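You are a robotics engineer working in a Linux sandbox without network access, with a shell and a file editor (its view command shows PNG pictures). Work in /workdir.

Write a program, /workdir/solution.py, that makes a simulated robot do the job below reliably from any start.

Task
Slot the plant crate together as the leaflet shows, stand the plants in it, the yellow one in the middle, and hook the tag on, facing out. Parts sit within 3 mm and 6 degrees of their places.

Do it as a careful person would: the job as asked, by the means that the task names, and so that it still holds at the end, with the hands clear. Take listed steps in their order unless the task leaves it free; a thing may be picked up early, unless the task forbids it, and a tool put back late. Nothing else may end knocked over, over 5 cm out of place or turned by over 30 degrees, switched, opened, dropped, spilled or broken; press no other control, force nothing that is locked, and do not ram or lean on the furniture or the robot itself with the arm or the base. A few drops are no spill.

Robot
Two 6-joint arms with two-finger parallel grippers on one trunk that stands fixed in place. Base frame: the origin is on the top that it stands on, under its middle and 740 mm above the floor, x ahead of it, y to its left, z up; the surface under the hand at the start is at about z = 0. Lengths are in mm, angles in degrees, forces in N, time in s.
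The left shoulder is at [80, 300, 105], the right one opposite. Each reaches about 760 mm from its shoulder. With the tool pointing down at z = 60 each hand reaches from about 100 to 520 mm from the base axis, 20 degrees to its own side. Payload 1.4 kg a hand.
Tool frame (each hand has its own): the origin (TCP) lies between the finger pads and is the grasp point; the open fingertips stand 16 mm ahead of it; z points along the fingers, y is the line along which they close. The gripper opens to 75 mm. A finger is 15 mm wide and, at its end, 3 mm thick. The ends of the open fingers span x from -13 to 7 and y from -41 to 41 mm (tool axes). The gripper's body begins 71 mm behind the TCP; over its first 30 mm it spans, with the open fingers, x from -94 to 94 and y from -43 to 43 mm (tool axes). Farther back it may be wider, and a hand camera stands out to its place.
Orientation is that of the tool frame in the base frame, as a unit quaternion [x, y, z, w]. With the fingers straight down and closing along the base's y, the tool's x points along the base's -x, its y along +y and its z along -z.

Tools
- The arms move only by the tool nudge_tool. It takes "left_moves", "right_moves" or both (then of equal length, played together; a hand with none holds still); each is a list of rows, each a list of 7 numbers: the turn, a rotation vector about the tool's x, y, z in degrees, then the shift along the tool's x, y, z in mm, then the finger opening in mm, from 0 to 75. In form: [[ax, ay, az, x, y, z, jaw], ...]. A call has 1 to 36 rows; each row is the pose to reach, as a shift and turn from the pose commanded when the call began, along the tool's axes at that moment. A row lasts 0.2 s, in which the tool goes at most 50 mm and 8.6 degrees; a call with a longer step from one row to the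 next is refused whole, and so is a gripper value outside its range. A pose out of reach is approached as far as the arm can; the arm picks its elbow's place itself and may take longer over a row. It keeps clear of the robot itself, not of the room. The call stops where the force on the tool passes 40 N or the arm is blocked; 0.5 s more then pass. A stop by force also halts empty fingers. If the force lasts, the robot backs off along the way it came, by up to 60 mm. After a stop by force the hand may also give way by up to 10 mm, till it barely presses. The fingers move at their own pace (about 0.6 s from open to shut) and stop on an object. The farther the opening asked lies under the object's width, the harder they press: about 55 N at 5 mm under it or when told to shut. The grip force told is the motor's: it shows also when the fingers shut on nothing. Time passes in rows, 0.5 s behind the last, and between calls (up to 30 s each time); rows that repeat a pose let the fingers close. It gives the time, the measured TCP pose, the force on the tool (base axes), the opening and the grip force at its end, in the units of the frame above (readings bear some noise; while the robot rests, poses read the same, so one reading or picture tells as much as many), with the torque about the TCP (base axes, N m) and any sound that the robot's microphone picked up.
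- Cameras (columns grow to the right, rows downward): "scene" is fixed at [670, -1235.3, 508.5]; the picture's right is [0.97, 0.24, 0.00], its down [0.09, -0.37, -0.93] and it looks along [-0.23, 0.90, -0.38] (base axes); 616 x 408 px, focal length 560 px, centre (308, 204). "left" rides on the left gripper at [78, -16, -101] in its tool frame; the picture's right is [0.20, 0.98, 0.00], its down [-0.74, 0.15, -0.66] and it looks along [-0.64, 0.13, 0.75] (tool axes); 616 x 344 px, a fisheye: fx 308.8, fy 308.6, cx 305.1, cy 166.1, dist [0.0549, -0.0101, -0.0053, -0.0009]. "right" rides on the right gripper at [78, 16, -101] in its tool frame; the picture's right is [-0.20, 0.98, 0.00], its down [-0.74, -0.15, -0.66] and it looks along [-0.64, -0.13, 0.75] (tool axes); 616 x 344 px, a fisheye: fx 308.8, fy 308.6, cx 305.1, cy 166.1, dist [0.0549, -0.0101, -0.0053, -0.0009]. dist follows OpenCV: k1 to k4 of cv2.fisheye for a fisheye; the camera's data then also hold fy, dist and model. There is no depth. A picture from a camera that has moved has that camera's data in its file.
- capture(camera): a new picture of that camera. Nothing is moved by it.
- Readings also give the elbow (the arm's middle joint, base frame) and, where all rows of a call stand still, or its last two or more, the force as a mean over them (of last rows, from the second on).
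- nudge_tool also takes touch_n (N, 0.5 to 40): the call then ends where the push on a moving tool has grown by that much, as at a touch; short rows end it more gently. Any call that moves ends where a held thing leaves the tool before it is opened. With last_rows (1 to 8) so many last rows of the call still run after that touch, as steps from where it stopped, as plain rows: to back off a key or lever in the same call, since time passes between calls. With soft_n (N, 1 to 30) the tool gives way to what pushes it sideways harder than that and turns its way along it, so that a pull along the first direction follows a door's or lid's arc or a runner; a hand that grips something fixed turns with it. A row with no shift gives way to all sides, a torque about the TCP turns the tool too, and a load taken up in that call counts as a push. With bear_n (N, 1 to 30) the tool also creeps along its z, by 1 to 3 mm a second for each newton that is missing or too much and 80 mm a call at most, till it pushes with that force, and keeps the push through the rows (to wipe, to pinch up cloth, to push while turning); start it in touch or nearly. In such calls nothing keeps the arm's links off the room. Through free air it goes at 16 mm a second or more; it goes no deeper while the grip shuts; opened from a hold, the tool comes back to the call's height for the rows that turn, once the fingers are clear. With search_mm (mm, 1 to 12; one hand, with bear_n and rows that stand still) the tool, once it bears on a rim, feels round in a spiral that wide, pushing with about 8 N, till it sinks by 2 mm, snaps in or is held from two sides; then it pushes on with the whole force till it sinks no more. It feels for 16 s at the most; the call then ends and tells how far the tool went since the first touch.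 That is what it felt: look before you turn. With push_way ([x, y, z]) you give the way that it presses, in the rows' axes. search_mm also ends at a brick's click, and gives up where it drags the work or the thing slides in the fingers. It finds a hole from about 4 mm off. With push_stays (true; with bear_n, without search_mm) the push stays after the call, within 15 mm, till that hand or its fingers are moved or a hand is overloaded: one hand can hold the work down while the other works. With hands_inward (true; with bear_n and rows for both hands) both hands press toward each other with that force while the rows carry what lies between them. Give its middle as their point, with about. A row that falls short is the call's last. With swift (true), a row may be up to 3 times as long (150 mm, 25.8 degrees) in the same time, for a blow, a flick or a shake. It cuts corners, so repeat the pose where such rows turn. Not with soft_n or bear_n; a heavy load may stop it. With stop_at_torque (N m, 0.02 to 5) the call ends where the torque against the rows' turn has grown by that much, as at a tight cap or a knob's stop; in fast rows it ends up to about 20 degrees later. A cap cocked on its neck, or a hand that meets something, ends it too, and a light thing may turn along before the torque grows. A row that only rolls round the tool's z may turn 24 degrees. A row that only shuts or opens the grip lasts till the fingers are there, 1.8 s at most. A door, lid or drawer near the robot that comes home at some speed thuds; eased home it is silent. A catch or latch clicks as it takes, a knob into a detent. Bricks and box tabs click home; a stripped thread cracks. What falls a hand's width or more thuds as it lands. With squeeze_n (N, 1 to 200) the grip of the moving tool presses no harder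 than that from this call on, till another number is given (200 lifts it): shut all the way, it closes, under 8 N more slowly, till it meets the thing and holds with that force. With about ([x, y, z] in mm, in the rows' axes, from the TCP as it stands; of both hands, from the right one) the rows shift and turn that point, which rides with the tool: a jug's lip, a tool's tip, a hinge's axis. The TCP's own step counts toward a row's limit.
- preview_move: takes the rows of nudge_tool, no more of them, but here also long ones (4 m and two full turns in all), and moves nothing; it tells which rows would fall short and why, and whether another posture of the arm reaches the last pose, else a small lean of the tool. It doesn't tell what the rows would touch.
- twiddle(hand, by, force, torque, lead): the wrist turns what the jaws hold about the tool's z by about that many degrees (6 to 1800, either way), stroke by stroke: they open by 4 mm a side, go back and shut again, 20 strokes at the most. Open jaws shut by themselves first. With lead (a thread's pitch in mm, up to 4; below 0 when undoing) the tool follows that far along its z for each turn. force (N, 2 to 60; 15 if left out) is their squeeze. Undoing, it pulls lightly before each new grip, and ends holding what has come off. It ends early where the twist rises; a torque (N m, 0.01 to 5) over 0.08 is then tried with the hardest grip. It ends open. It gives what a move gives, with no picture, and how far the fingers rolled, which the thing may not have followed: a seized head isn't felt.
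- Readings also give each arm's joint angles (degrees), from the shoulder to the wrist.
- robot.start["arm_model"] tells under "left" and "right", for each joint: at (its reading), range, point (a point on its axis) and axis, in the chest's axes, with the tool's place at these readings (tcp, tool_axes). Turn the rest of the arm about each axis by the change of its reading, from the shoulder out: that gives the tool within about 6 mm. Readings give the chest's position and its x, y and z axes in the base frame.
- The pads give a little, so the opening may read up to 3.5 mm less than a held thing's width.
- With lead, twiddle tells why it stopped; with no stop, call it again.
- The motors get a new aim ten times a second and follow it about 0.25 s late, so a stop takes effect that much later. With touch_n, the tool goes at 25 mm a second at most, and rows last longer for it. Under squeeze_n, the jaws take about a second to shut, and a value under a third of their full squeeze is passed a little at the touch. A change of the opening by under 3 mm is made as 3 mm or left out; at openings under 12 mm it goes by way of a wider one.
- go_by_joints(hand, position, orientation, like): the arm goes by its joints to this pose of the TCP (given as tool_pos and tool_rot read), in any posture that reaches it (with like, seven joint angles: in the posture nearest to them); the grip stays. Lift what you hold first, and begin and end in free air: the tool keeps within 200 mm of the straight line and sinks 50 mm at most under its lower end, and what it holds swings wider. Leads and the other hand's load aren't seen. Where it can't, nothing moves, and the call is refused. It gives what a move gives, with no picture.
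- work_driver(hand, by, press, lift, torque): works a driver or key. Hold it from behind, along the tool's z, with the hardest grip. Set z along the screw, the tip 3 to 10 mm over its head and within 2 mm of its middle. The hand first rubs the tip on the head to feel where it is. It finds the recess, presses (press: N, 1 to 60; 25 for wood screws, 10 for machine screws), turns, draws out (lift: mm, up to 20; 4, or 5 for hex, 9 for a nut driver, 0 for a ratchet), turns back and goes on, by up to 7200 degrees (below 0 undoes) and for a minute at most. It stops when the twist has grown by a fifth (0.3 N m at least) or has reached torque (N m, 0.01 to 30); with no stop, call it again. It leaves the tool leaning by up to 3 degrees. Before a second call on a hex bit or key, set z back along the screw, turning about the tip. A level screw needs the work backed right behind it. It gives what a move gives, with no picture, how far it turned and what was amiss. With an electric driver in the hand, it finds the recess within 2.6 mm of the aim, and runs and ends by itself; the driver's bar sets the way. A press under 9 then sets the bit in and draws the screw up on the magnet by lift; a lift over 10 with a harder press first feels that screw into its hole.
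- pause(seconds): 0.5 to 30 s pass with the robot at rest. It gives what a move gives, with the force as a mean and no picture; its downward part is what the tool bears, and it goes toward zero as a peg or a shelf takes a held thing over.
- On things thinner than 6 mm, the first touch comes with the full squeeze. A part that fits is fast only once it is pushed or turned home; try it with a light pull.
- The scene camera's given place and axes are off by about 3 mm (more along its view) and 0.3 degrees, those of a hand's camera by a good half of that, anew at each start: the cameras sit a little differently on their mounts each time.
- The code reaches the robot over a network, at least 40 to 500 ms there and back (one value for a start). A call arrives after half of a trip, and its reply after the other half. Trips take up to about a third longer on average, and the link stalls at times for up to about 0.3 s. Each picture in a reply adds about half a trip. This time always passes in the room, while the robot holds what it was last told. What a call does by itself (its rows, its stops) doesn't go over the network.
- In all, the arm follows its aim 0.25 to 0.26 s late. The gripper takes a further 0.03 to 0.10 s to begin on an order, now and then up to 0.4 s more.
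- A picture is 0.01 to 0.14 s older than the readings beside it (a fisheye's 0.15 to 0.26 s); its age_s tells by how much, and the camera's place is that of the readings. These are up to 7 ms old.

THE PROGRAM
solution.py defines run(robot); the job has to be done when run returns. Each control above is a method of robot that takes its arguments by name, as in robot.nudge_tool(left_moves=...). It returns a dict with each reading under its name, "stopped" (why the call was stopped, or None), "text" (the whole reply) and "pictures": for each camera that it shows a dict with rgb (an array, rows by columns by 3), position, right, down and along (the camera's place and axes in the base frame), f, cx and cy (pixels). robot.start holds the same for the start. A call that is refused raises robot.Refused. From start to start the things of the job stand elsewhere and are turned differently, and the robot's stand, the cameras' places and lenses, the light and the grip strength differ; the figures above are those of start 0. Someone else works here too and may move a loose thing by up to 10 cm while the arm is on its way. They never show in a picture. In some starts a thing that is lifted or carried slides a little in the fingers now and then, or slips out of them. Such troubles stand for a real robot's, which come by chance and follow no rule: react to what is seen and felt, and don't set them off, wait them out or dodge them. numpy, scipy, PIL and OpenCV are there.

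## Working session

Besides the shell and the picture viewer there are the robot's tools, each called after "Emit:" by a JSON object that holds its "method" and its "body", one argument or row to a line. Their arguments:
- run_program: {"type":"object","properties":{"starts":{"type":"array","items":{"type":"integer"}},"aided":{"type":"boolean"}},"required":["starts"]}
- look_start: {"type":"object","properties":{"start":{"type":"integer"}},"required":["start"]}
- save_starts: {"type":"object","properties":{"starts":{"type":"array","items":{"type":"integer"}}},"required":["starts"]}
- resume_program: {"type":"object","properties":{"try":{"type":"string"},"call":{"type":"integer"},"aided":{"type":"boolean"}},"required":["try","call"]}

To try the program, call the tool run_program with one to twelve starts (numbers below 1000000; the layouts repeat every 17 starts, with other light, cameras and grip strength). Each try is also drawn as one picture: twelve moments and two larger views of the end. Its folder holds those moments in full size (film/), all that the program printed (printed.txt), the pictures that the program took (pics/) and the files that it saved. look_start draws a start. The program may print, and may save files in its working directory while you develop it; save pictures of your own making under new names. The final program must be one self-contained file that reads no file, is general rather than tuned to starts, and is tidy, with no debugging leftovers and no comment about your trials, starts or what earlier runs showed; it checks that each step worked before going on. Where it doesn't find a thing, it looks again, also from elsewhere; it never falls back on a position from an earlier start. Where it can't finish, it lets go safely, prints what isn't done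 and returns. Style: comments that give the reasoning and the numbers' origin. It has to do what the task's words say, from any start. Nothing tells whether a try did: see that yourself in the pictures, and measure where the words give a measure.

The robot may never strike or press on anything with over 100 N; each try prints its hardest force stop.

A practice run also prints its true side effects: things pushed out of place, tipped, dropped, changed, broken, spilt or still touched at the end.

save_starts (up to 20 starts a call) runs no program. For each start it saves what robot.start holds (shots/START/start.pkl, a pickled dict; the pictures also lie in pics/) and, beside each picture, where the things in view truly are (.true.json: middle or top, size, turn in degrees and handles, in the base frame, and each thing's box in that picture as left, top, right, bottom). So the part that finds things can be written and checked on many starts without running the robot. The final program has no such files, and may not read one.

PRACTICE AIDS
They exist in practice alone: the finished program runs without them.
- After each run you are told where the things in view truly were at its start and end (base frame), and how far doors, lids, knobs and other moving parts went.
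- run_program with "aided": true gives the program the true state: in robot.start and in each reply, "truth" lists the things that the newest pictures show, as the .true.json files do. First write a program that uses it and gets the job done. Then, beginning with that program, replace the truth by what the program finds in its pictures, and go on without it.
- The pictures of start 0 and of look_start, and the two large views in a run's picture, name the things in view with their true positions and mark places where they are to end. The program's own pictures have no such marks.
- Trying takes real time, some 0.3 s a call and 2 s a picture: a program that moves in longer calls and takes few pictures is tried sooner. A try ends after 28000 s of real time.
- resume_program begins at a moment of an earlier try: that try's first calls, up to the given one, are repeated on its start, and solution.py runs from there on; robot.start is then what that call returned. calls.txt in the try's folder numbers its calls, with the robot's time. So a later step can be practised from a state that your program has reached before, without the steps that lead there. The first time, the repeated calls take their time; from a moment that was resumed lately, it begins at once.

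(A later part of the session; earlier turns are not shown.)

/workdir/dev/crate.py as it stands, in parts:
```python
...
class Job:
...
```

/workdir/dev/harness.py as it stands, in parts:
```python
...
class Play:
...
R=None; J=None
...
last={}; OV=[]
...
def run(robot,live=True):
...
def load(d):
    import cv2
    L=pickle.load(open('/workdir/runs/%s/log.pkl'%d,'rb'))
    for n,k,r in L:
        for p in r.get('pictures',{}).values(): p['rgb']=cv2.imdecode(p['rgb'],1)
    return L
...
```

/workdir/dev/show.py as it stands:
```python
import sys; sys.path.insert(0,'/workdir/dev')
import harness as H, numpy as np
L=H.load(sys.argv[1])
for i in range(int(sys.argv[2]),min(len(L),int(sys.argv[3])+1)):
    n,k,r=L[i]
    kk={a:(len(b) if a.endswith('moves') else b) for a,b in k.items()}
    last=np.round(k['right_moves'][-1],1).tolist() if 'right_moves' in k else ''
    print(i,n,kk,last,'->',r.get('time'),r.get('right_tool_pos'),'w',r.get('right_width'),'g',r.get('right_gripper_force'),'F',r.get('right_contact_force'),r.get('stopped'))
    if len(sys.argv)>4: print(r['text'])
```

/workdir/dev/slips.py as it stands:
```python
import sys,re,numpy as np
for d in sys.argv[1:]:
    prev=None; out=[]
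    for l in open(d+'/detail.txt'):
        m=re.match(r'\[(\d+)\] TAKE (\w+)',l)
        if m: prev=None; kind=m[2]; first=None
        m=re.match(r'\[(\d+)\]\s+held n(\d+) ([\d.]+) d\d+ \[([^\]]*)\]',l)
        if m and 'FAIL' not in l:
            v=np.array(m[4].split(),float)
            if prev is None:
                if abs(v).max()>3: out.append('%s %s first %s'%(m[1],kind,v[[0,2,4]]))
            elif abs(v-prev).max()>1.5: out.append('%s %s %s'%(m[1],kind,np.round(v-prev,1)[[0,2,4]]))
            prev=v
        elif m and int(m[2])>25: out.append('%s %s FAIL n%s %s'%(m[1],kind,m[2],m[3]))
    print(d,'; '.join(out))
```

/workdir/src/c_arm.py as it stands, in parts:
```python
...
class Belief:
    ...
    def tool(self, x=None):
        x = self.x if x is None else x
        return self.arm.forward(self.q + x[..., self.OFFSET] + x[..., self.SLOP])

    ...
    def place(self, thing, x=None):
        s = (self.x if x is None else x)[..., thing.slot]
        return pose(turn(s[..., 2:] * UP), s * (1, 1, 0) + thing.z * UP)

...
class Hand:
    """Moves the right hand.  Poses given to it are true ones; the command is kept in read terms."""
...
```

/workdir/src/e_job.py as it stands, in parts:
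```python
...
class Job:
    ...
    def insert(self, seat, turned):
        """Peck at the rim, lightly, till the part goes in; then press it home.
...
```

Emit:
{"method": "run_program", "body": {
  "starts": [10,11,12,14,16,17,18,19,24,26]
}}

```text
start 10: the program ran to its end; ended at 716 s after 433 calls; force stops 0; side effects: none; picture: runs/017_start10/film.png
truly, at the start (base frame, mm): crate floor middle [416.0, -321.0, 10.0], turned -48.0 degrees; grooved corner post middle [87.0, -78.0, 44.0], turned -51.0 degrees; grooved corner post middle [119.0, -119.0, 44.0], turned 39.0 degrees; grooved corner post middle [152.0, -160.0, 44.0], turned 39.0 degrees; grooved corner post middle [184.0, -200.0, 44.0], turned -51.0 degrees; long slat middle [315.0, 4.0, 33.0], turned -51.0 degrees; long slat middle [268.0, -33.0, 33.0], turned -51.0 degrees; end slat middle [170.0, -38.0, 33.0], turned -51.0 degrees; end slat middle [242.0, -129.0, 33.0], turned -51.0 degrees; pink dwarf dianthus middle [619.0, -459.0, 54.0], turned 44.0 degrees; yellow dwarf dianthus middle [717.0, -531.0, 54.0], turned 114.0 degrees; pink dwarf dianthus middle [726.0, -425.0, 54.0], turned -176.0 degrees; chalk tag middle [596.0, -564.0, 34.0], turned -46.0 degrees; crate timber board middle [221.0, -71.0, 10.0], turned -51.0 degrees; plant crate leaflet middle [616.0, -27.0, 133.0], turned -48.0 degrees; crate plant board middle [668.0, -495.0, 24.0], turned -46.0 degrees
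truly, at the end (base frame, mm): crate floor middle [416.0, -321.0, 10.0], turned -48.0 degrees; grooved corner post middle [525.0, -374.0, 44.0], turned 132.0 degrees; grooved corner post middle [458.0, -434.0, 44.0], turned 43.0 degrees; grooved corner post middle [308.0, -269.0, 44.0], turned -48.0 degrees; grooved corner post middle [374.0, -208.0, 44.0], turned -137.0 degrees; long slat middle [381.0, -352.0, 45.0], turned 132.0 degrees; long slat middle [451.0, -288.0, 45.0], turned 132.0 degrees; end slat middle [494.0, -406.0, 45.0], turned -139.0 degrees; end slat middle [339.0, -237.0, 45.0], turned 43.0 degrees; pink dwarf dianthus middle [371.0, -273.0, 54.0], turned 117.0 degrees; yellow dwarf dianthus middle [717.0, -531.0, 54.0], turned 114.0 degrees; pink dwarf dianthus middle [726.0, -425.0, 54.0], turned -176.0 degrees; chalk tag middle [596.0, -564.0, 34.0], turned -46.0 degrees; plant crate leaflet middle [616.0, -27.0, 133.0], turned -48.0 degrees; crate timber board middle [221.0, -71.0, 10.0], turned -51.0 degrees; crate plant board middle [668.0, -495.0, 24.0], turned -46.0 degrees
Trying again: a plant has left the fingers
Trying again: the pink plant is not where it was
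Trying again: the hand is not at the plant
Trying again: the hand is not at the plant
Trying again: the hand is not at the plant
Trying again: the hand is not at the plant
Trying again: the hand is not at the plant
Trying again: the hand is not at the plant
Trying again: the hand is not at the plant
Trying again: the hand is not at the plant
Stopped: the hand is not at the plant.  Not done: plant, plant, tag.

start 11: the program ran to its end; ended at 805 s after 413 calls; force stops 0; side effects: none; picture: runs/017_start11/film.png
truly, at the start (base frame, mm): crate floor middle [375.0, -339.0, 10.0], turned -54.0 degrees; grooved corner post middle [100.0, -90.0, 44.0], turned -48.0 degrees; grooved corner post middle [135.0, -129.0, 44.0], turned 42.0 degrees; grooved corner post middle [169.0, -168.0, 44.0], turned 42.0 degrees; grooved corner post middle [204.0, -207.0, 44.0], turned -48.0 degrees; long slat middle [324.0, 5.0, 33.0], turned -48.0 degrees; long slat middle [279.0, -35.0, 33.0], turned -48.0 degrees; end slat middle [180.0, -45.0, 33.0], turned -48.0 degrees; end slat middle [258.0, -132.0, 33.0], turned -48.0 degrees; pink dwarf dianthus middle [622.0, -436.0, 54.0], turned 35.0 degrees; yellow dwarf dianthus middle [707.0, -524.0, 54.0], turned 105.0 degrees; pink dwarf dianthus middle [733.0, -421.0, 54.0], turned 175.0 degrees; chalk tag middle [582.0, -537.0, 34.0], turned -55.0 degrees; plant crate leaflet middle [594.0, -8.0, 133.0], turned -49.0 degrees; crate timber board middle [234.0, -75.0, 10.0], turned -48.0 degrees
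truly, at the end (base frame, mm): crate floor middle [375.0, -339.0, 10.0], turned -54.0 degrees; grooved corner post middle [477.0, -403.0, 44.0], turned 126.0 degrees; grooved corner post middle [272.0, -275.0, 44.0], turned -54.0 degrees; grooved corner post middle [345.0, -221.0, 44.0], turned -144.0 degrees; grooved corner post middle [404.0, -456.0, 44.0], turned 36.0 degrees; long slat middle [337.0, -366.0, 45.0], turned 126.0 degrees; long slat middle [412.0, -310.0, 45.0], turned 126.0 degrees; end slat middle [308.0, -246.0, 45.0], turned -144.0 degrees; end slat middle [442.0, -432.0, 45.0], turned 37.0 degrees; pink dwarf dianthus middle [335.0, -287.0, 54.0], turned 85.0 degrees; yellow dwarf dianthus middle [376.0, -339.0, 54.0], turned 170.0 degrees; pink dwarf dianthus middle [415.0, -393.0, 54.0], turned -163.0 degrees; chalk tag middle [337.0, -366.0, 56.0], turned -54.0 degrees; plant crate leaflet middle [594.0, -8.0, 133.0], turned -49.0 degrees; crate timber board middle [234.0, -75.0, 10.0], turned -48.0 degrees; crate plant board middle [666.0, -479.0, 24.0], turned -56.0 degrees
The crate is built, planted and tagged.

start 12: the program ran to its end; ended at 721 s after 395 calls; force stops 0; side effects: none; picture: runs/017_start12/film.png
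truly, at the start (base frame, mm): crate floor middle [384.0, -322.0, 10.0], turned -62.0 degrees; grooved corner post middle [81.0, -77.0, 44.0], turned -51.0 degrees; grooved corner post middle [114.0, -118.0, 44.0], turned 39.0 degrees; grooved corner post middle [146.0, -158.0, 44.0], turned 39.0 degrees; grooved corner post middle [179.0, -199.0, 44.0], turned -51.0 degrees; long slat middle [310.0, 6.0, 33.0], turned -51.0 degrees; long slat middle [263.0, -32.0, 33.0], turned -51.0 degrees; end slat middle [164.0, -36.0, 33.0], turned -51.0 degrees; end slat middle [237.0, -127.0, 33.0], turned -51.0 degrees; pink dwarf dianthus middle [608.0, -453.0, 54.0], turned 52.0 degrees; yellow dwarf dianthus middle [714.0, -511.0, 54.0], turned 122.0 degrees; pink dwarf dianthus middle [709.0, -405.0, 54.0], turned -168.0 degrees; chalk tag middle [599.0, -560.0, 34.0], turned -38.0 degrees; crate timber board middle [216.0, -69.0, 10.0], turned -51.0 degrees; plant crate leaflet middle [584.0, -16.0, 133.0], turned -44.0 degrees; crate plant board middle [661.0, -482.0, 24.0], turned -38.0 degrees
truly, at the end (base frame, mm): crate floor middle [384.0, -322.0, 10.0], turned -62.0 degrees; grooved corner post middle [477.0, -398.0, 44.0], turned 119.0 degrees; grooved corner post middle [370.0, -201.0, 44.0], turned -152.0 degrees; grooved corner post middle [398.0, -441.0, 44.0], turned 28.0 degrees; grooved corner post middle [291.0, -245.0, 44.0], turned -61.0 degrees; long slat middle [342.0, -344.0, 45.0], turned 119.0 degrees; long slat middle [426.0, -298.0, 45.0], turned 118.0 degrees; end slat middle [329.0, -221.0, 45.0], turned -151.0 degrees; end slat middle [438.0, -422.0, 45.0], turned -152.0 degrees; pink dwarf dianthus middle [351.0, -264.0, 54.0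], turned 140.0 degrees; yellow dwarf dianthus middle [383.0, -321.0, 54.0], turned 178.0 degrees; pink dwarf dianthus middle [415.0, -379.0, 54.0], turned -155.0 degrees; chalk tag middle [342.0, -342.0, 56.0], turned -61.0 degrees; plant crate leaflet middle [584.0, -16.0, 133.0], turned -44.0 degrees; crate timber board middle [216.0, -69.0, 10.0], turned -51.0 degrees; crate plant board middle [661.0, -481.0, 24.0], turned -38.0 degrees
The crate is built, planted and tagged.

start 14: the program ran to its end; ended at 709 s after 408 calls; force stops 0; side effects: none; picture: runs/017_start14/film.png
truly, at the start (base frame, mm): crate floor middle [438.0, -296.0, 10.0], turned -62.0 degrees; grooved corner post middle [95.0, -104.0, 44.0], turned -45.0 degrees; grooved corner post middle [131.0, -141.0, 44.0], turned 45.0 degrees; grooved corner post middle [167.0, -178.0, 44.0], turned 45.0 degrees; grooved corner post middle [204.0, -215.0, 44.0], turned -45.0 degrees; long slat middle [313.0, 2.0, 33.0], turned -45.0 degrees; long slat middle [270.0, -40.0, 33.0], turned -45.0 degrees; end slat middle [173.0, -55.0, 33.0], turned -45.0 degrees; end slat middle [254.0, -138.0, 33.0], turned -45.0 degrees; pink dwarf dianthus middle [604.0, -481.0, 54.0], turned 42.0 degrees; yellow dwarf dianthus middle [700.0, -557.0, 54.0], turned 112.0 degrees; pink dwarf dianthus middle [712.0, -451.0, 54.0], turned -178.0 degrees; chalk tag middle [578.0, -586.0, 34.0], turned -48.0 degrees; crate timber board middle [228.0, -82.0, 10.0], turned -45.0 degrees; plant crate leaflet middle [651.0, -47.0, 133.0], turned -43.0 degrees; crate plant board middle [652.0, -519.0, 24.0], turned -48.0 degrees
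truly, at the end (base frame, mm): crate floor middle [438.0, -296.0, 10.0], turned -62.0 degrees; grooved corner post middle [530.0, -373.0, 44.0], turned 117.0 degrees; grooved corner post middle [425.0, -176.0, 44.0], turned -152.0 degrees; grooved corner post middle [345.0, -218.0, 44.0], turned -62.0 degrees; grooved corner post middle [451.0, -415.0, 44.0], turned 28.0 degrees; long slat middle [396.0, -317.0, 45.0], turned 118.0 degrees; long slat middle [480.0, -273.0, 45.0], turned 118.0 degrees; end slat middle [491.0, -396.0, 45.0], turned -152.0 degrees; end slat middle [384.0, -195.0, 45.0], turned 28.0 degrees; pink dwarf dianthus middle [406.0, -238.0, 54.0], turned 131.0 degrees; yellow dwarf dianthus middle [438.0, -296.0, 54.0], turned 172.0 degrees; pink dwarf dianthus middle [468.0, -354.0, 54.0], turned -179.0 degrees; chalk tag middle [397.0, -316.0, 56.0], turned -62.0 degrees; crate timber board middle [228.0, -83.0, 10.0], turned -45.0 degrees; crate plant board middle [652.0, -519.0, 24.0], turned -48.0 degrees; plant crate leaflet middle [651.0, -47.0, 133.0], turned -43.0 degrees
The crate is built, planted and tagged.

start 16: the program ran to its end; ended at 823 s after 480 calls; force stops 0; side effects: none; picture: runs/017_start16/film.png
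truly, at the start (base frame, mm): crate floor middle [407.0, -301.0, 10.0], turned -45.0 degrees; grooved corner post middle [110.0, -113.0, 44.0], turned -41.0 degrees; grooved corner post middle [149.0, -148.0, 44.0], turned 49.0 degrees; grooved corner post middle [188.0, -182.0, 44.0], turned 49.0 degrees; grooved corner post middle [228.0, -216.0, 44.0], turned -41.0 degrees; long slat middle [320.0, 8.0, 33.0], turned -41.0 degrees; long slat middle [281.0, -37.0, 33.0], turned -41.0 degrees; end slat middle [185.0, -59.0, 33.0], turned -41.0 degrees; end slat middle [272.0, -135.0, 33.0], turned -41.0 degrees; pink dwarf dianthus middle [585.0, -459.0, 54.0], turned 57.0 degrees; yellow dwarf dianthus middle [697.0, -508.0, 54.0], turned 127.0 degrees; pink dwarf dianthus middle [682.0, -403.0, 54.0], turned -163.0 degrees; chalk tag middle [586.0, -567.0, 34.0], turned -33.0 degrees; crate timber board middle [241.0, -82.0, 10.0], turned -41.0 degrees; crate plant board middle [641.0, -484.0, 24.0], turned -33.0 degrees; plant crate leaflet middle [626.0, -21.0, 133.0], turned -47.0 degrees
truly, at the end (base frame, mm): crate floor middle [407.0, -301.0, 10.0], turned -45.0 degrees; grooved corner post middle [518.0, -348.0, 44.0], turned 134.0 degrees; grooved corner post middle [359.0, -190.0, 44.0], turned -136.0 degrees; grooved corner post middle [454.0, -411.0, 44.0], turned 45.0 degrees; grooved corner post middle [295.0, -253.0, 44.0], turned -45.0 degrees; long slat middle [440.0, -267.0, 45.0], turned -45.0 degrees; long slat middle [373.0, -333.0, 45.0], turned -45.0 degrees; end slat middle [488.0, -380.0, 45.0], turned -136.0 degrees; end slat middle [325.0, -220.0, 45.0], turned 44.0 degrees; pink dwarf dianthus middle [359.0, -254.0, 54.0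], turned 117.0 degrees; yellow dwarf dianthus middle [409.0, -301.0, 54.0], turned -173.0 degrees; pink dwarf dianthus middle [453.0, -346.0, 54.0], turned -163.0 degrees; chalk tag middle [375.0, -333.0, 56.0], turned -45.0 degrees; crate timber board middle [241.0, -83.0, 10.0], turned -41.0 degrees; plant crate leaflet middle [626.0, -21.0, 133.0], turned -47.0 degrees; crate plant board middle [641.0, -484.0, 24.0], turned -33.0 degrees
Trying again: the hand is not at the plant
Trying again: the hand is not at the plant
Trying again: the hand is not at the plant
Trying again: the hand is not at the plant
Trying again: the hand is not at the plant
Trying again: the hand is not at the plant
Trying again: the hand is not at the plant
The crate is built, planted and tagged.

start 17: the program ran to its end; ended at 755 s after 439 calls; force stops 0; side effects: none; picture: runs/017_start17/film.png
truly, at the start (base frame, mm): crate floor middle [467.0, -282.0, 10.0], turned -39.0 degrees; grooved corner post middle [91.0, -97.0, 44.0], turned -41.0 degrees; grooved corner post middle [130.0, -131.0, 44.0], turned 49.0 degrees; grooved corner post middle [169.0, -165.0, 44.0], turned 49.0 degrees; grooved corner post middle [209.0, -199.0, 44.0], turned -41.0 degrees; long slat middle [301.0, 26.0, 33.0], turned -41.0 degrees; long slat middle [261.0, -19.0, 33.0], turned -41.0 degrees; end slat middle [165.0, -42.0, 33.0], turned -41.0 degrees; end slat middle [253.0, -118.0, 33.0], turned -41.0 degrees; pink dwarf dianthus middle [603.0, -474.0, 54.0], turned 44.0 degrees; yellow dwarf dianthus middle [700.0, -548.0, 54.0], turned 114.0 degrees; pink dwarf dianthus middle [710.0, -442.0, 54.0], turned -176.0 degrees; chalk tag middle [579.0, -580.0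, 34.0], turned -46.0 degrees; plant crate leaflet middle [563.0, 4.0, 133.0], turned -45.0 degrees; crate timber board middle [222.0, -65.0, 10.0], turned -41.0 degrees
truly, at the end (base frame, mm): crate floor middle [467.0, -282.0, 10.0], turned -39.0 degrees; grooved corner post middle [582.0, -318.0, 44.0], turned 140.0 degrees; grooved corner post middle [408.0, -177.0, 44.0], turned -129.0 degrees; grooved corner post middle [525.0, -388.0, 44.0], turned 50.0 degrees; grooved corner post middle [351.0, -246.0, 44.0], turned -39.0 degrees; long slat middle [437.0, -318.0, 45.0], turned 141.0 degrees; long slat middle [497.0, -245.0, 45.0], turned 141.0 degrees; end slat middle [555.0, -355.0, 45.0], turned -128.0 degrees; end slat middle [378.0, -210.0, 45.0], turned 51.0 degrees; pink dwarf dianthus middle [415.0, -241.0, 54.0], turned 109.0 degrees; yellow dwarf dianthus middle [466.0, -282.0, 54.0], turned 179.0 degrees; pink dwarf dianthus middle [516.0, -323.0, 54.0], turned -171.0 degrees; chalk tag middle [437.0, -317.0, 56.0], turned -39.0 degrees; plant crate leaflet middle [563.0, 4.0, 133.0], turned -45.0 degrees; crate timber board middle [222.0, -65.0, 10.0], turned -41.0 degrees; crate plant board middle [652.0, -511.0, 24.0], turned -46.0 degrees
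The crate is built, planted and tagged.

start 18: the program ran to its end; ended at 948 s after 432 calls; force stops 0; side effects: none; picture: runs/017_start18/film.png
truly, at the start (base frame, mm): crate floor middle [445.0, -216.0, 10.0], turned -47.0 degrees; grooved corner post middle [113.0, -43.0, 44.0], turned -44.0 degrees; grooved corner post middle [150.0, -79.0, 44.0], turned 46.0 degrees; grooved corner post middle [188.0, -116.0, 44.0], turned 46.0 degrees; grooved corner post middle [225.0, -152.0, 44.0], turned -44.0 degrees; long slat middle [330.0, 67.0, 33.0], turned -44.0 degrees; long slat middle [288.0, 24.0, 33.0], turned -44.0 degrees; end slat middle [190.0, 7.0, 33.0], turned -44.0 degrees; end slat middle [273.0, -74.0, 33.0], turned -44.0 degrees; pink dwarf dianthus middle [613.0, -401.0, 54.0], turned 63.0 degrees; yellow dwarf dianthus middle [730.0, -437.0, 54.0], turned 133.0 degrees; pink dwarf dianthus middle [703.0, -334.0, 54.0], turned -157.0 degrees; chalk tag middle [627.0, -508.0, 34.0], turned -27.0 degrees; crate plant board middle [671.0, -419.0, 24.0], turned -27.0 degrees; crate timber board middle [246.0, -19.0, 10.0], turned -44.0 degrees; plant crate leaflet middle [654.0, 17.0, 133.0], turned -45.0 degrees
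truly, at the end (base frame, mm): crate floor middle [445.0, -216.0, 10.0], turned -47.0 degrees; grooved corner post middle [554.0, -266.0, 44.0], turned 131.0 degrees; grooved corner post middle [335.0, -165.0, 44.0], turned -45.0 degrees; grooved corner post middle [400.0, -103.0, 44.0], turned -137.0 degrees; grooved corner post middle [489.0, -328.0, 44.0], turned 43.0 degrees; long slat middle [410.0, -248.0, 45.0], turned 133.0 degrees; long slat middle [479.0, -182.0, 45.0], turned 134.0 degrees; end slat middle [366.0, -132.0, 45.0], turned -136.0 degrees; end slat middle [524.0, -299.0, 45.0], turned 44.0 degrees; pink dwarf dianthus middle [400.0, -168.0, 54.0], turned 107.0 degrees; yellow dwarf dianthus middle [446.0, -216.0, 54.0], turned 177.0 degrees; pink dwarf dianthus middle [489.0, -264.0, 54.0], turned -157.0 degrees; chalk tag middle [410.0, -247.0, 56.0], turned -47.0 degrees; crate timber board middle [247.0, -17.0, 10.0], turned -44.0 degrees; plant crate leaflet middle [654.0, 17.0, 133.0], turned -45.0 degrees; crate plant board middle [671.0, -419.0, 24.0], turned -27.0 degrees
The crate is built, planted and tagged.

start 19: the program ran to its end; ended at 830 s after 440 calls; force stops 0; side effects: none; picture: runs/017_start19/film.png
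truly, at the start (base frame, mm): crate floor middle [374.0, -328.0, 10.0], turned -28.0 degrees; grooved corner post middle [93.0, -64.0, 44.0], turned -51.0 degrees; grooved corner post middle [126.0, -105.0, 44.0], turned 39.0 degrees; grooved corner post middle [159.0, -145.0, 44.0], turned 39.0 degrees; grooved corner post middle [192.0, -185.0, 44.0], turned -51.0 degrees; long slat middle [321.0, 20.0, 33.0], turned -51.0 degrees; long slat middle [274.0, -18.0, 33.0], turned -51.0 degrees; end slat middle [176.0, -23.0, 33.0], turned -51.0 degrees; end slat middle [249.0, -113.0, 33.0], turned -51.0 degrees; pink dwarf dianthus middle [607.0, -462.0, 54.0], turned 58.0 degrees; yellow dwarf dianthus middle [719.0, -509.0, 54.0], turned 128.0 degrees; pink dwarf dianthus middle [702.0, -404.0, 54.0], turned -162.0 degrees; chalk tag middle [610.0, -570.0, 34.0], turned -32.0 degrees; crate timber board middle [228.0, -55.0, 10.0], turned -51.0 degrees; crate plant board middle [663.0, -485.0, 24.0], turned -32.0 degrees; plant crate leaflet middle [666.0, -63.0, 133.0], turned -46.0 degrees
truly, at the end (base frame, mm): crate floor middle [374.0, -328.0, 10.0], turned -28.0 degrees; grooved corner post middle [254.0, -314.0, 44.0], turned -28.0 degrees; grooved corner post middle [297.0, -235.0, 44.0], turned -118.0 degrees; grooved corner post middle [452.0, -421.0, 44.0], turned 60.0 degrees; grooved corner post middle [494.0, -341.0, 44.0], turned 151.0 degrees; long slat middle [353.0, -370.0, 45.0], turned 152.0 degrees; long slat middle [396.0, -286.0, 45.0], turned 152.0 degrees; end slat middle [475.0, -383.0, 45.0], turned -117.0 degrees; end slat middle [274.0, -273.0, 45.0], turned 61.0 degrees; pink dwarf dianthus middle [316.0, -297.0, 54.0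], turned 119.0 degrees; yellow dwarf dianthus middle [372.0, -329.0, 54.0], turned -155.0 degrees; pink dwarf dianthus middle [432.0, -359.0, 54.0], turned -130.0 degrees; chalk tag middle [352.0, -369.0, 56.0], turned -28.0 degrees; crate timber board middle [227.0, -56.0, 10.0], turned -51.0 degrees; crate plant board middle [663.0, -484.0, 24.0], turned -32.0 degrees
The crate is built, planted and tagged.

start 24: the program ran to its end; ended at 711 s after 430 calls; force stops 0; side effects: none; picture: runs/017_start24/film.png
truly, at the start (base frame, mm): crate floor middle [465.0, -273.0, 10.0], turned -54.0 degrees; grooved corner post middle [109.0, -107.0, 44.0], turned -44.0 degrees; grooved corner post middle [147.0, -143.0, 44.0], turned 46.0 degrees; grooved corner post middle [184.0, -179.0, 44.0], turned 46.0 degrees; grooved corner post middle [222.0, -215.0, 44.0], turned -44.0 degrees; long slat middle [324.0, 6.0, 33.0], turned -44.0 degrees; long slat middle [283.0, -38.0, 33.0], turned -44.0 degrees; end slat middle [186.0, -55.0, 33.0], turned -44.0 degrees; end slat middle [269.0, -136.0, 33.0], turned -44.0 degrees; pink dwarf dianthus middle [620.0, -456.0, 54.0], turned 56.0 degrees; yellow dwarf dianthus middle [731.0, -506.0, 54.0], turned 126.0 degrees; pink dwarf dianthus middle [717.0, -400.0, 54.0], turned -164.0 degrees; chalk tag middle [620.0, -564.0, 34.0], turned -34.0 degrees; crate timber board middle [241.0, -81.0, 10.0], turned -44.0 degrees; plant crate leaflet middle [585.0, -13.0, 133.0], turned -50.0 degrees; crate plant board middle [675.0, -481.0, 24.0], turned -34.0 degrees
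truly, at the end (base frame, mm): crate floor middle [465.0, -273.0, 10.0], turned -54.0 degrees; grooved corner post middle [568.0, -336.0, 44.0], turned 125.0 degrees; grooved corner post middle [437.0, -155.0, 44.0], turned -144.0 degrees; grooved corner post middle [495.0, -389.0, 44.0], turned 36.0 degrees; grooved corner post middle [363.0, -208.0, 44.0], turned -54.0 degrees; long slat middle [504.0, -244.0, 45.0], turned 126.0 degrees; long slat middle [426.0, -299.0, 45.0], turned 126.0 degrees; end slat middle [398.0, -179.0, 45.0], turned -145.0 degrees; end slat middle [532.0, -364.0, 45.0], turned 36.0 degrees; pink dwarf dianthus middle [426.0, -220.0, 54.0], turned 108.0 degrees; yellow dwarf dianthus middle [465.0, -273.0, 54.0], turned 178.0 degrees; pink dwarf dianthus middle [503.0, -327.0, 54.0], turned -157.0 degrees; chalk tag middle [427.0, -299.0, 56.0], turned -54.0 degrees; plant crate leaflet middle [585.0, -13.0, 133.0], turned -50.0 degrees; crate timber board middle [241.0, -81.0, 10.0], turned -44.0 degrees; crate plant board middle [675.0, -481.0, 24.0], turned -34.0 degrees
The crate is built, planted and tagged.

start 26: the program ran to its end; ended at 666 s after 407 calls; force stops 0; side effects: none; picture: runs/017_start26/film.png
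truly, at the start (base frame, mm): crate floor middle [405.0, -281.0, 10.0], turned -36.0 degrees; grooved corner post middle [82.0, -78.0, 44.0], turned -51.0 degrees; grooved corner post middle [115.0, -118.0, 44.0], turned 39.0 degrees; grooved corner post middle [148.0, -158.0, 44.0], turned 39.0 degrees; grooved corner post middle [181.0, -199.0, 44.0], turned -51.0 degrees; long slat middle [310.0, 8.0, 33.0], turned -51.0 degrees; long slat middle [263.0, -31.0, 33.0], turned -51.0 degrees; end slat middle [164.0, -36.0, 33.0], turned -51.0 degrees; end slat middle [238.0, -126.0, 33.0], turned -51.0 degrees; pink dwarf dianthus middle [611.0, -458.0, 54.0], turned 61.0 degrees; yellow dwarf dianthus middle [725.0, -500.0, 54.0], turned 131.0 degrees; pink dwarf dianthus middle [703.0, -396.0, 54.0], turned -159.0 degrees; chalk tag middle [619.0, -566.0, 34.0], turned -29.0 degrees; crate timber board middle [217.0, -69.0, 10.0], turned -51.0 degrees; crate plant board middle [668.0, -479.0, 24.0], turned -29.0 degrees; plant crate leaflet middle [670.0, -59.0, 133.0], turned -46.0 degrees
truly, at the end (base frame, mm): crate floor middle [405.0, -281.0, 10.0], turned -36.0 degrees; grooved corner post middle [522.0, -311.0, 44.0], turned 142.0 degrees; grooved corner post middle [468.0, -383.0, 44.0], turned 54.0 degrees; grooved corner post middle [288.0, -252.0, 44.0], turned -36.0 degrees; grooved corner post middle [341.0, -179.0, 44.0], turned -126.0 degrees; long slat middle [378.0, -320.0, 45.0], turned 144.0 degrees; long slat middle [433.0, -243.0, 45.0], turned 144.0 degrees; end slat middle [497.0, -348.0, 45.0], turned -126.0 degrees; end slat middle [312.0, -214.0, 45.0], turned 54.0 degrees; pink dwarf dianthus middle [351.0, -243.0, 54.0],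 turned 114.0 degrees; yellow dwarf dianthus middle [404.0, -283.0, 54.0], turned -160.0 degrees; pink dwarf dianthus middle [458.0, -321.0, 54.0], turned -121.0 degrees; chalk tag middle [376.0, -318.0, 56.0], turned -36.0 degrees; crate timber board middle [217.0, -69.0, 10.0], turned -51.0 degrees; crate plant board middle [668.0, -479.0, 24.0], turned -29.0 degrees
The crate is built, planted and tagged.
```

```bash
cd /workdir; grep -n "SAY" runs/017_start10/detail.txt | head -4; awk '/SAY Trying again: a plant/{f=1} {a[NR]=$0} f&&!n{n=NR} END{for(i=n-8;i<n+24;i++)print a[i]}' runs/017_start10/detail.txt | cut -c1-150; n=$(grep -m1 "SAY Trying again: a plant" runs/017_start10/detail.txt | sed 's/\[\([0-9]*\)\].*/\1/'); python3 dev/show.py 017_start10 $((n-6)) $((n+1))
```

```text
293:[301] SAY Trying again: a plant has left the fingers
294:[303] SAY Trying again: the pink plant is not where it was
343:[343] SAY Trying again: the hand is not at the plant
353:[354] SAY Trying again: the hand is not at the plant
[290]   see yellow plant n72 0.83 d1 [ 730.2 -531.8   -0. ] off [-0.   0.1 -0.4 -2.4 -1.   0.3] 
[290]   see other pink plant n61 0.89 d0 [ 739.2 -424.8   -0. ] off [-0.   0.1 -0.4 -2.4 -1.   0.2] 
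[290] TAKE plant pink plant [0. 0.] heading 15 tilt 40 t 472.4 cpu 128
[293]     blooms pink 0.91 True
[293]   see pink plant n113 0.95 d0 [ 631.4 -457.9    0. ] off [-0.   0.2 -0.5 -2.4 -1.   0.5] 
[296]     blooms pink 0.84 True
[296]   see pink plant n134 0.94 d2 [ 631.3 -457.5    0. ] off [-0.1  0.2 -0.4 -2.4 -1.   0.4] 
[301]  miss [ 1.9 -0.3  1.1 -0.2  0.5  0.3] w 44.4
[301] SAY Trying again: a plant has left the fingers
[303] SAY Trying again: the pink plant is not where it was
[303] FIND pink plant
[305]     blooms pink 0.97 True
[305]   see pink plant n94 0.89 d21 [ 600.3 -459.6    0. ] off [-0.1  0.6 -0.9 -3.5 -1.   0.3] 
[307]     blooms pink 0.97 True
[307]   see pink plant n112 0.88 d2 [ 597.2 -460.5    0. ] off [-0.1  0.5 -1.  -3.  -1.3  0.2] 
[307]   see plant board n165 0.94 d6 [ 680.  -494.8  -46.2] off [-0.1  0.1 -0.5 -2.3 -1.1  0.2] 
[307]     blooms yellow 0.87 True
[307]   see yellow plant n59 0.75 d1 [ 730.8 -531.6    0. ] off [-0.1  0.1 -0.5 -2.3 -1.1  0.2] 
[307]   see other pink plant n52 0.79 d0 [ 739.3 -424.7    0. ] off [-0.1  0.1 -0.4 -2.4 -1.1  0.2] 
[307] TAKE plant pink plant [0. 0.] heading -15 tilt 25 t 501.8 cpu 137
[310]     blooms pink 0.93 True
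[310]   see pink plant n94 0.87 d0 [ 589.4 -459.4    0.1] off [-0.1  0.1 -0.4 -2.4 -1.1  0.2] 
[313]     blooms pink 0.91 True
[313]   see pink plant n126 0.89 d0 [ 589.  -459.3    0. ] off [-0.1  0.  -0.3 -2.4 -1.1  0.2] 
[318]   held n103 0.79 d2 [-1.9 -0.2  0.1 -0.3 -0.3  0.2] mount [-0.8  0.8 -1.9] w 51.1 
[318]  miss [0.7 0.3 0.6 0.1 0.2 0. ] w 51.1
[321]   held n82 0.78 d21 [ 0.1 -0.2  1.3 -0.3  0.   0.2] mount [-0.8  0.8 -1.9] w 51.1 
[321]   see crate floor n467 0.87 d1 [ 426.7 -321.3  -48. ] off [-0.1  0.2 -1.  -1.8 -0.6  0.1] 
[321] INSERT plant [-66.   0.] turn 105
[323]   held n91 0.89 d0 [ 0.2 -0.3  1.4 -0.4 -0.   0.2] mount [-0.8  0.8 -1.9] w 51.1 
[323]   see crate floor n605 0.87 d0 [ 426.8 -321.1  -47.9] off [-0.1  0.2 -0.9 -1.9 -0.6  0.2] 
[323]  ERR [-5.13, 1.37, -0.63, 82.68] F [-1.6, -0.1, -1.7]
295 nudge_tool {'right_moves': 12} [0.1, 0.0, -0.1, -3.1, -1.1, 69.8, 75.0] -> 486.2 [616.4, -458.3, 54.1] w 74.9 g 0.0 F [-3.6, 1.8, -1.5] None
296 capture {'camera': 'right'}  -> None None w None g None F None None
297 nudge_tool {'right_moves': 2} [-0.1, -0.0, -0.0, -0.6, 1.2, 0.2, 75.0] -> 487.6 [617.9, -457.5, 54.5] w 74.9 g 0.0 F [-4.1, 0.6, -0.7] None
298 nudge_tool {'right_moves': 3, 'squeeze_n': 10} [0.0, -0.0, -0.0, 0.0, 0.0, -0.0, 0.0] -> 490.4 [617.6, -457.1, 51.4] w 51.1 g 10.6 F [-2.7, 0.9, 0.3] None
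299 nudge_tool {'right_moves': 3} [0.0, -0.0, -0.0, 0.0, 0.0, -0.0, 0.0] -> 491.6 [617.6, -457.2, 51.4] w 51.1 g 11.3 F [-2.7, 0.9, 0.1] None
300 nudge_tool {'right_moves': 5} [-0.0, -0.0, 0.0, -6.9, 6.3, -26.1, 0.0] -> 493.8 [606.0, -455.3, 73.8] w 44.4 g 11.6 F [10.5, -4.4, 2.2] None
301 capture {'camera': 'right'}  -> None None w None g None F None None
302 nudge_tool {'right_moves': 2} [-0.1, 0.6, 0.2, 3.2, 0.2, 3.3, 0.0] -> 494.9 [606.2, -453.2, 73.3] w 44.4 g 11.0 F [-1.0, -0.1, -0.1] None
```

```bash
cd /workdir; n=$(grep -m1 "SAY Trying again: the hand" runs/017_start16/detail.txt | sed 's/\[\([0-9]*\)\].*/\1/'); python3 dev/show.py 017_start16 $((n-7)) $((n+1)); awk '/SAY Trying again: the hand/{f=1} {a[NR]=$0} f&&!n{n=NR} END{for(i=n-8;i<n+3;i++)print a[i]}' runs/017_start16/detail.txt | cut -c1-150; for d in runs/017_start*; do echo $d $(grep -c STAGE $d/detail.txt) $(grep -E "miss.* w (5[01]|13)" $d/detail.txt | sed 's/.*miss \[\([^]]*\)\].*/\1/' | awk '{printf "(%s %s %s) ",$1,$2,$3}'); done; python3 dev/slips.py runs/017_start* | cut -c1-300
```

```text
335 nudge_tool {'right_moves': 10} [23.3, 15.3, 24.4, -106.8, -131.8, 61.2, 75.0] -> 580.5 [545.9, -457.4, 138.9] w 74.8 g 0.0 F [-3.8, 0.4, -1.8] None
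336 capture {'camera': 'right'}  -> None None w None g None F None None
337 nudge_tool {'right_moves': 5} [-2.3, -18.0, -1.9, -69.8, -0.7, 77.9, 75.0] -> 584.3 [641.0, -488.2, 111.6] w 74.8 g 0.0 F [-2.0, 1.1, 0.2] None
338 nudge_tool {'right_moves': 2} [0.0, -0.0, -0.0, 11.9, -0.1, 9.8, 75.0] -> 585.4 [643.2, -488.7, 98.3] w 74.8 g 0.0 F [0.1, -0.4, 1.1] None
339 capture {'camera': 'right'}  -> None None w None g None F None None
340 nudge_tool {'right_moves': 2} [0.1, -0.0, 0.1, -0.5, -0.7, -1.3, 75.0] -> 586.8 [642.5, -489.5, 96.8] w 74.8 g 0.0 F [1.7, -0.8, 1.0] None
341 nudge_tool {'right_moves': 12} [0.0, -0.0, -0.0, -5.1, 0.6, 70.4, 75.0] -> 589.8 [693.5, -504.6, 48.4] w 74.8 g 0.0 F [-6.7, 1.7, -0.3] None
342 capture {'camera': 'right'}  -> None None w None g None F None None
343 nudge_tool {'right_moves': 2} [-0.4, 0.2, 0.0, -2.4, -1.1, -1.6, 75.0] -> 591.8 [695.2, -505.9, 52.3] w 74.8 g 0.2 F [2.5, -0.1, 0.0] None
[336]     blooms yellow 0.86 True
[336]   see yellow plant n101 0.91 d0 [ 713.8 -509.5    0. ] off [-0.1  0.4 -1.  -2.6 -0.5 -0.7] 
[336]   see plant board n194 0.96 d0 [ 656.7 -484.6  -33.6] off [-0.1  0.4 -0.9 -2.6 -0.5 -0.8] 
[336] TAKE plant yellow plant [0. 0.] heading -15 tilt 53 t 580.5 cpu 156
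[339]     blooms yellow 0.81 True
[339]   see yellow plant n109 0.95 d1 [ 713.8 -509.8    0. ] off [-0.1  0.5 -1.  -2.7 -0.6 -0.9] 
[342]     blooms yellow 0.69 True
[342]   see yellow plant n91 0.95 d7 [ 712.9 -509.3   -0. ] off [-0.1 -0.2 -1.3 -3.4 -0.5 -0.8] 
[342] SAY Trying again: the hand is not at the plant
[347]     blooms yellow 0.91 True
[347]   see yellow plant n124 0.88 d3 [ 712.8 -509.3   -0. ] off [-0.1  0.1 -0.5 -3.  -0.4 -0.8] 
runs/017_start10 0 (0.7 0.3 0.6)
runs/017_start11 0 (-0.8 -0.1 -1.6) (-0.7 1.1 -0.7) (-1.1 1.2 0.1) (-0.7 -0.4 -1.3)
runs/017_start12 0 (1.3 0.4 0.2) (-0.5 2.1 -0.4) (-2.1 1.8 -0.9) (0.3 0.6 0.1)
runs/017_start14 0 (2.8 1.2 1.6) (-1. -0.3 0.3) (1.8 2. 1.) (-0.7 0.4 -1.7)
runs/017_start16 0 (1.3 -0.3 0.4) (-0.9 -1. 0.1) (-0.3 -0.4 0.4) (-3. 0.2 -1.5)
runs/017_start17 1 (-1.3 -1.1 -1.1) (2.2 -0.5 1.1) (-0.8 -0.7 -0.3) (4.4 -0.9 1.4) (-1.5 0.4 -0.7)
runs/017_start18 0 (1.6 -1. -1.) (-0.6 -0.8 -1.3) (1.8 -0.7 -0.6) (2.3 0.1 1.2)
runs/017_start19 0 (-3. 0.3 -1.) (0.1 1.1 0.5) (2.7 1.9 1.2) (-0.7 0.9 0.3)
runs/017_start24 1 (-1. -0.8 -1.8) (0.6 -0.8 -1.1) (-0.1 -0. 0.4) (-0.5 -0.3 0.4) (-0.2 -0.3 1.8)
runs/017_start26 0 (-2.1 -0.8 -2.8) (-2.7 1.8 -1.9) (-0.1 -0.1 -1.1) (-2.4 1. -2.1)
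runs/017_start10 79 post [1.6 1.5 0.2]; 192 long first [-2.8  3.3 -0.9]; 321 plant [2.  1.2 0.3]
runs/017_start11 81 post first [ 3.6  8.4 -7.4]; 395 tag [1.7 0.4 0.4]
runs/017_start12 
runs/017_start14 
runs/017_start16 80 post [ 1.3  1.6 -0.5]; 424 plant first [-13.6  -2.2  -0.9]; 457 tag first [ 3.8  0.3 -0.2]
runs/017_start17 335 plant [0.6 0.9 2.8]; 385 plant first [-4.1 -2.  -0.4]
runs/017_start18 169 long first [-3.1  1.   0. ]; 241 end first [-0.   3.2  0. ]; 271 end first [0.2 3.4 0.3]; 308 plant first [-3.3  1.7 -0.3]; 414 tag [-2.8 -3.7  4.6]; 416 tag [ 4.1  2.2 -8.9]; 422 tag [-1.3  1.6  4.1]
runs/017_start19 218 long first [-1.5  3.6 -0.3]
runs/017_start24 168 long first [-3.7 -1.3  0.4]
runs/017_start26 198 long first [-0.6  3.3 -0.2]; 291 plant first [ 0.2  3.6 -0.7]; 321 plant first [ 0.4  4.1 -0. ]; 385 tag [ 4.3  2.7 -3.1]
```

```bash
cd /workdir; python3 dev/show.py 017_start10 300 306 | cut -c1-200; cat > dev/pics.py <<'E'
import sys; sys.path.insert(0,'/workdir/dev')
import harness as H, numpy as np, cv2
L=H.load(sys.argv[1]); cols=int(sys.argv[2]); ims=[]
for c in sys.argv[3:]:
    im=list(L[int(c)][2]['pictures'].values())[0]['rgb'][...,::-1].copy(); cv2.putText(im,c,(5,20),0,.6,(0,255,255),2); ims.append(im)
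while len(ims)%cols: ims.append(0*ims[0])
cv2.imwrite('/workdir/v/p.png',np.vstack([np.hstack(ims[i:i+cols]) for i in range(0,len(ims),cols)]))
E
python3 dev/pics.py 017_start10 2 296 301 305 343; n=343; python3 dev/show.py 017_start10 336 345 | cut -c1-200
```

```text
300 nudge_tool {'right_moves': 5} [-0.0, -0.0, 0.0, -6.9, 6.3, -26.1, 0.0] -> 493.8 [606.0, -455.3, 73.8] w 44.4 g 11.6 F [10.5, -4.4, 2.2] None
301 capture {'camera': 'right'}  -> None None w None g None F None None
302 nudge_tool {'right_moves': 2} [-0.1, 0.6, 0.2, 3.2, 0.2, 3.3, 0.0] -> 494.9 [606.2, -453.2, 73.3] w 44.4 g 11.0 F [-1.0, -0.1, -0.1] None
303 nudge_tool {'right_moves': 7} [-0.1, -0.0, 0.0, 2.0, 0.6, -44.9, 0.0] -> 496.9 [579.1, -458.7, 100.3] w 44.4 g 11.4 F [3.5, -1.4, 0.1] None
304 nudge_tool {'right_moves': 6} [16.5, 14.2, 25.3, 14.6, 37.0, -45.8, 75.0] -> 498.9 [532.8, -435.7, 132.4] w 74.9 g 0.1 F [-2.4, 0.1, -1.4] None
305 capture {'camera': 'right'}  -> None None w None g None F None None
306 nudge_tool {'right_moves': 3} [0.4, 1.2, 1.1, 36.8, -8.3, -5.2, 75.0] -> 501.8 [497.1, -431.2, 125.2] w 74.9 g 0.1 F [4.6, -1.1, 2.1] None
336 nudge_tool {'right_moves': 15} [33.1, -7.9, 59.4, -42.5, -236.2, -2.9, 75.0] -> 557.0 [570.3, -396.3, 136.4] w 74.9 g 0.1 F [-4.5, 0.9, -1.6] None
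337 capture {'camera': 'right'}  -> None None w None g None F None None
338 nudge_tool {'right_moves': 6} [14.5, -21.0, 13.6, -74.8, 20.9, 68.1, 75.0] -> 561.8 [673.6, -392.7, 119.6] w 74.9 g 0.1 F [1.7, -0.1, 1.2] None
339 nudge_tool {'right_moves': 3} [0.0, 0.0, -0.0, 21.5, 0.8, 15.5, 75.0] -> 563.1 [675.3, -393.3, 96.1] w 74.9 g 0.1 F [0.7, -0.2, 0.9] None
340 capture {'camera': 'right'}  -> None None w None g None F None None
341 nudge_tool {'right_moves': 2} [-0.1, -0.0, 0.1, -1.0, 0.4, -2.3, 75.0] -> 564.4 [674.8, -392.7, 94.7] w 74.9 g 0.1 F [1.0, 0.0, 0.5] None
342 nudge_tool {'right_moves': 12} [-0.1, 0.1, 0.1, -3.0, 2.2, 70.1, 75.0] -> 567.4 [721.4, -417.7, 46.4] w 74.9 g 0.1 F [6.2, -0.7, 0.9] None
343 capture {'camera': 'right'}  -> None None w None g None F None None
344 nudge_tool {'right_moves': 2} [0.5, 0.6, -0.4, 4.9, 1.3, 1.9, 75.0] -> 569.6 [722.5, -417.2, 47.7] w 74.9 g 0.2 F [-2.3, -0.1, -0.4] None
345 nudge_tool {'right_moves': 7} [0.1, -0.1, -0.1, 3.5, -2.3, -45.6, 75.0] -> 571.6 [687.2, -401.5, 58.8] w 74.9 g 0.0 F [3.4, 0.2, -1.7] None
```

View /workdir/v/p.png

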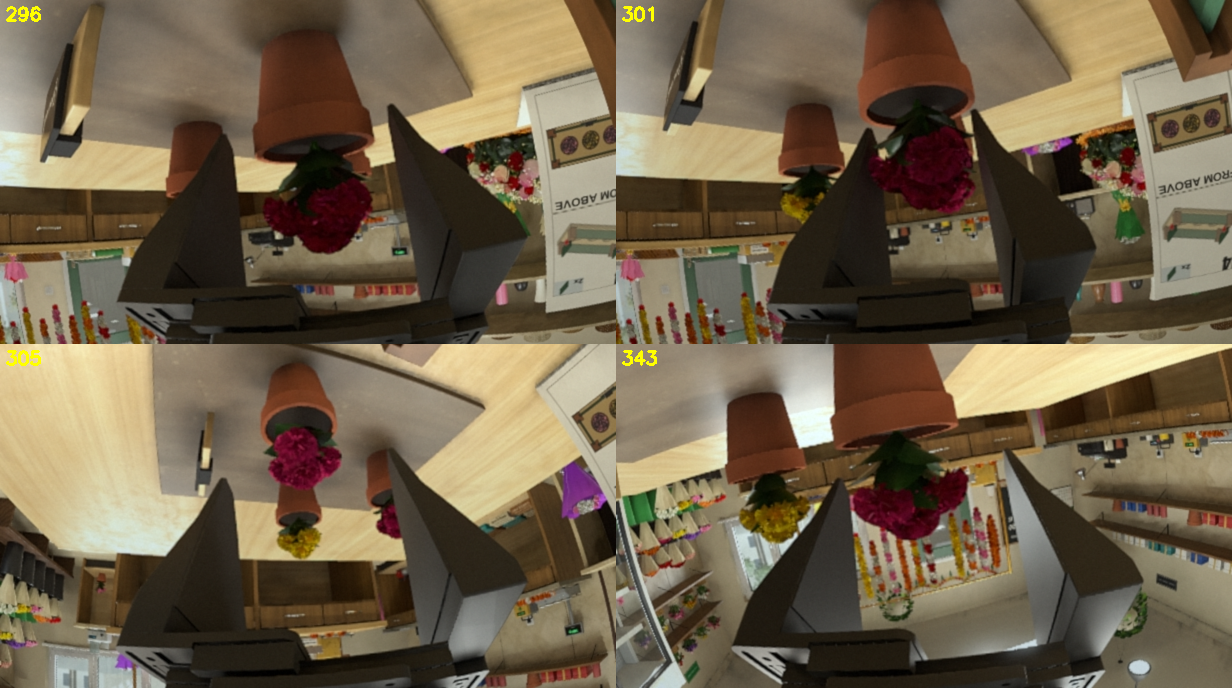

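```bash
cd /workdir; cat > /tmp/rp.py <<'E'
import sys; sys.path.insert(0,'/workdir/dev')
import harness as H, crate as C, numpy as np, io
d=sys.argv[1]
st=C.Hand.straight; ob=C.Job.observe
def straight(s,T):
    st(s,T); H.last['T']=T
    print('[%d] straight: tool-target'%(len(H.R.log)-1),(s.belief.tool()-T)[:3,3],'cmd-q',np.round(s.command-s.belief.q,2),'q',s.belief.q,file=sys.stderr)
C.Hand.straight=straight
def observe(s,t):
    a=s.belief.tool(); b=s.belief.place(t); r=ob(s,t)
    if t in s.plants: print('[%d] observe: tool moved'%(len(H.R.log)-1),(s.belief.tool()-a)[:3,3],'pot moved',(s.belief.place(t)-b)[:3,3],'off',s.belief.offset,file=sys.stderr)
    return r
C.Job.observe=observe
H.OUT=io.StringIO(); sys.argv[1]=d
H.run(H.Play(H.load(d)[:int(sys.argv[2])+1]),False)
E
cp runs/017_start16/states.pkl /tmp/s16.pkl; cp runs/017_start10/states.pkl /tmp/s10.pkl
(python3 /tmp/rp.py 017_start16 372 2>&1 >/dev/null | tail -14 > /tmp/a.txt &  python3 /tmp/rp.py 017_start10 366 2>&1 >/dev/null | tail -10 > /tmp/b.txt; wait); cat /tmp/a.txt; echo; cat /tmp/b.txt
```

```text
[42] straight: tool-target [ 1.9 -0.6  1.7] cmd-q [ 0.5  0.   0.4 -0.4 -0.2  0.5] q [ 54.9 -19.4 133.3  67.   75.4 -81.7]
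[44] straight: tool-target [ 0.7 -0.8  0.7] cmd-q [ 0.2  0.   0.2 -0.2 -0.1  0. ] q [ 55.3 -19.4 133.4  67.1  75.4 -81.8]
[71] straight: tool-target [-78.7  69.6   1.9] cmd-q [-27.6  -0.3   0.3   4.1  34.1 151.4] q [ 66.7 -19.2 133.2  62.2  70.9 -70.2]

[42] straight: tool-target [-97.  122.2   1.5] cmd-q [-30.2  -7.5   5.3  14.5  10.9 -31.8] q [ 77.5 -14.7 130.6  53.6  74.4 -49.5]
[50] straight: tool-target [ 106.5 -113.5  114.4] cmd-q [ 50.   -7.9  30.9  -3.9  -5.2 -81.1] q [ -2.5 -14.3 104.9  72.1  90.4  -0. ]
```

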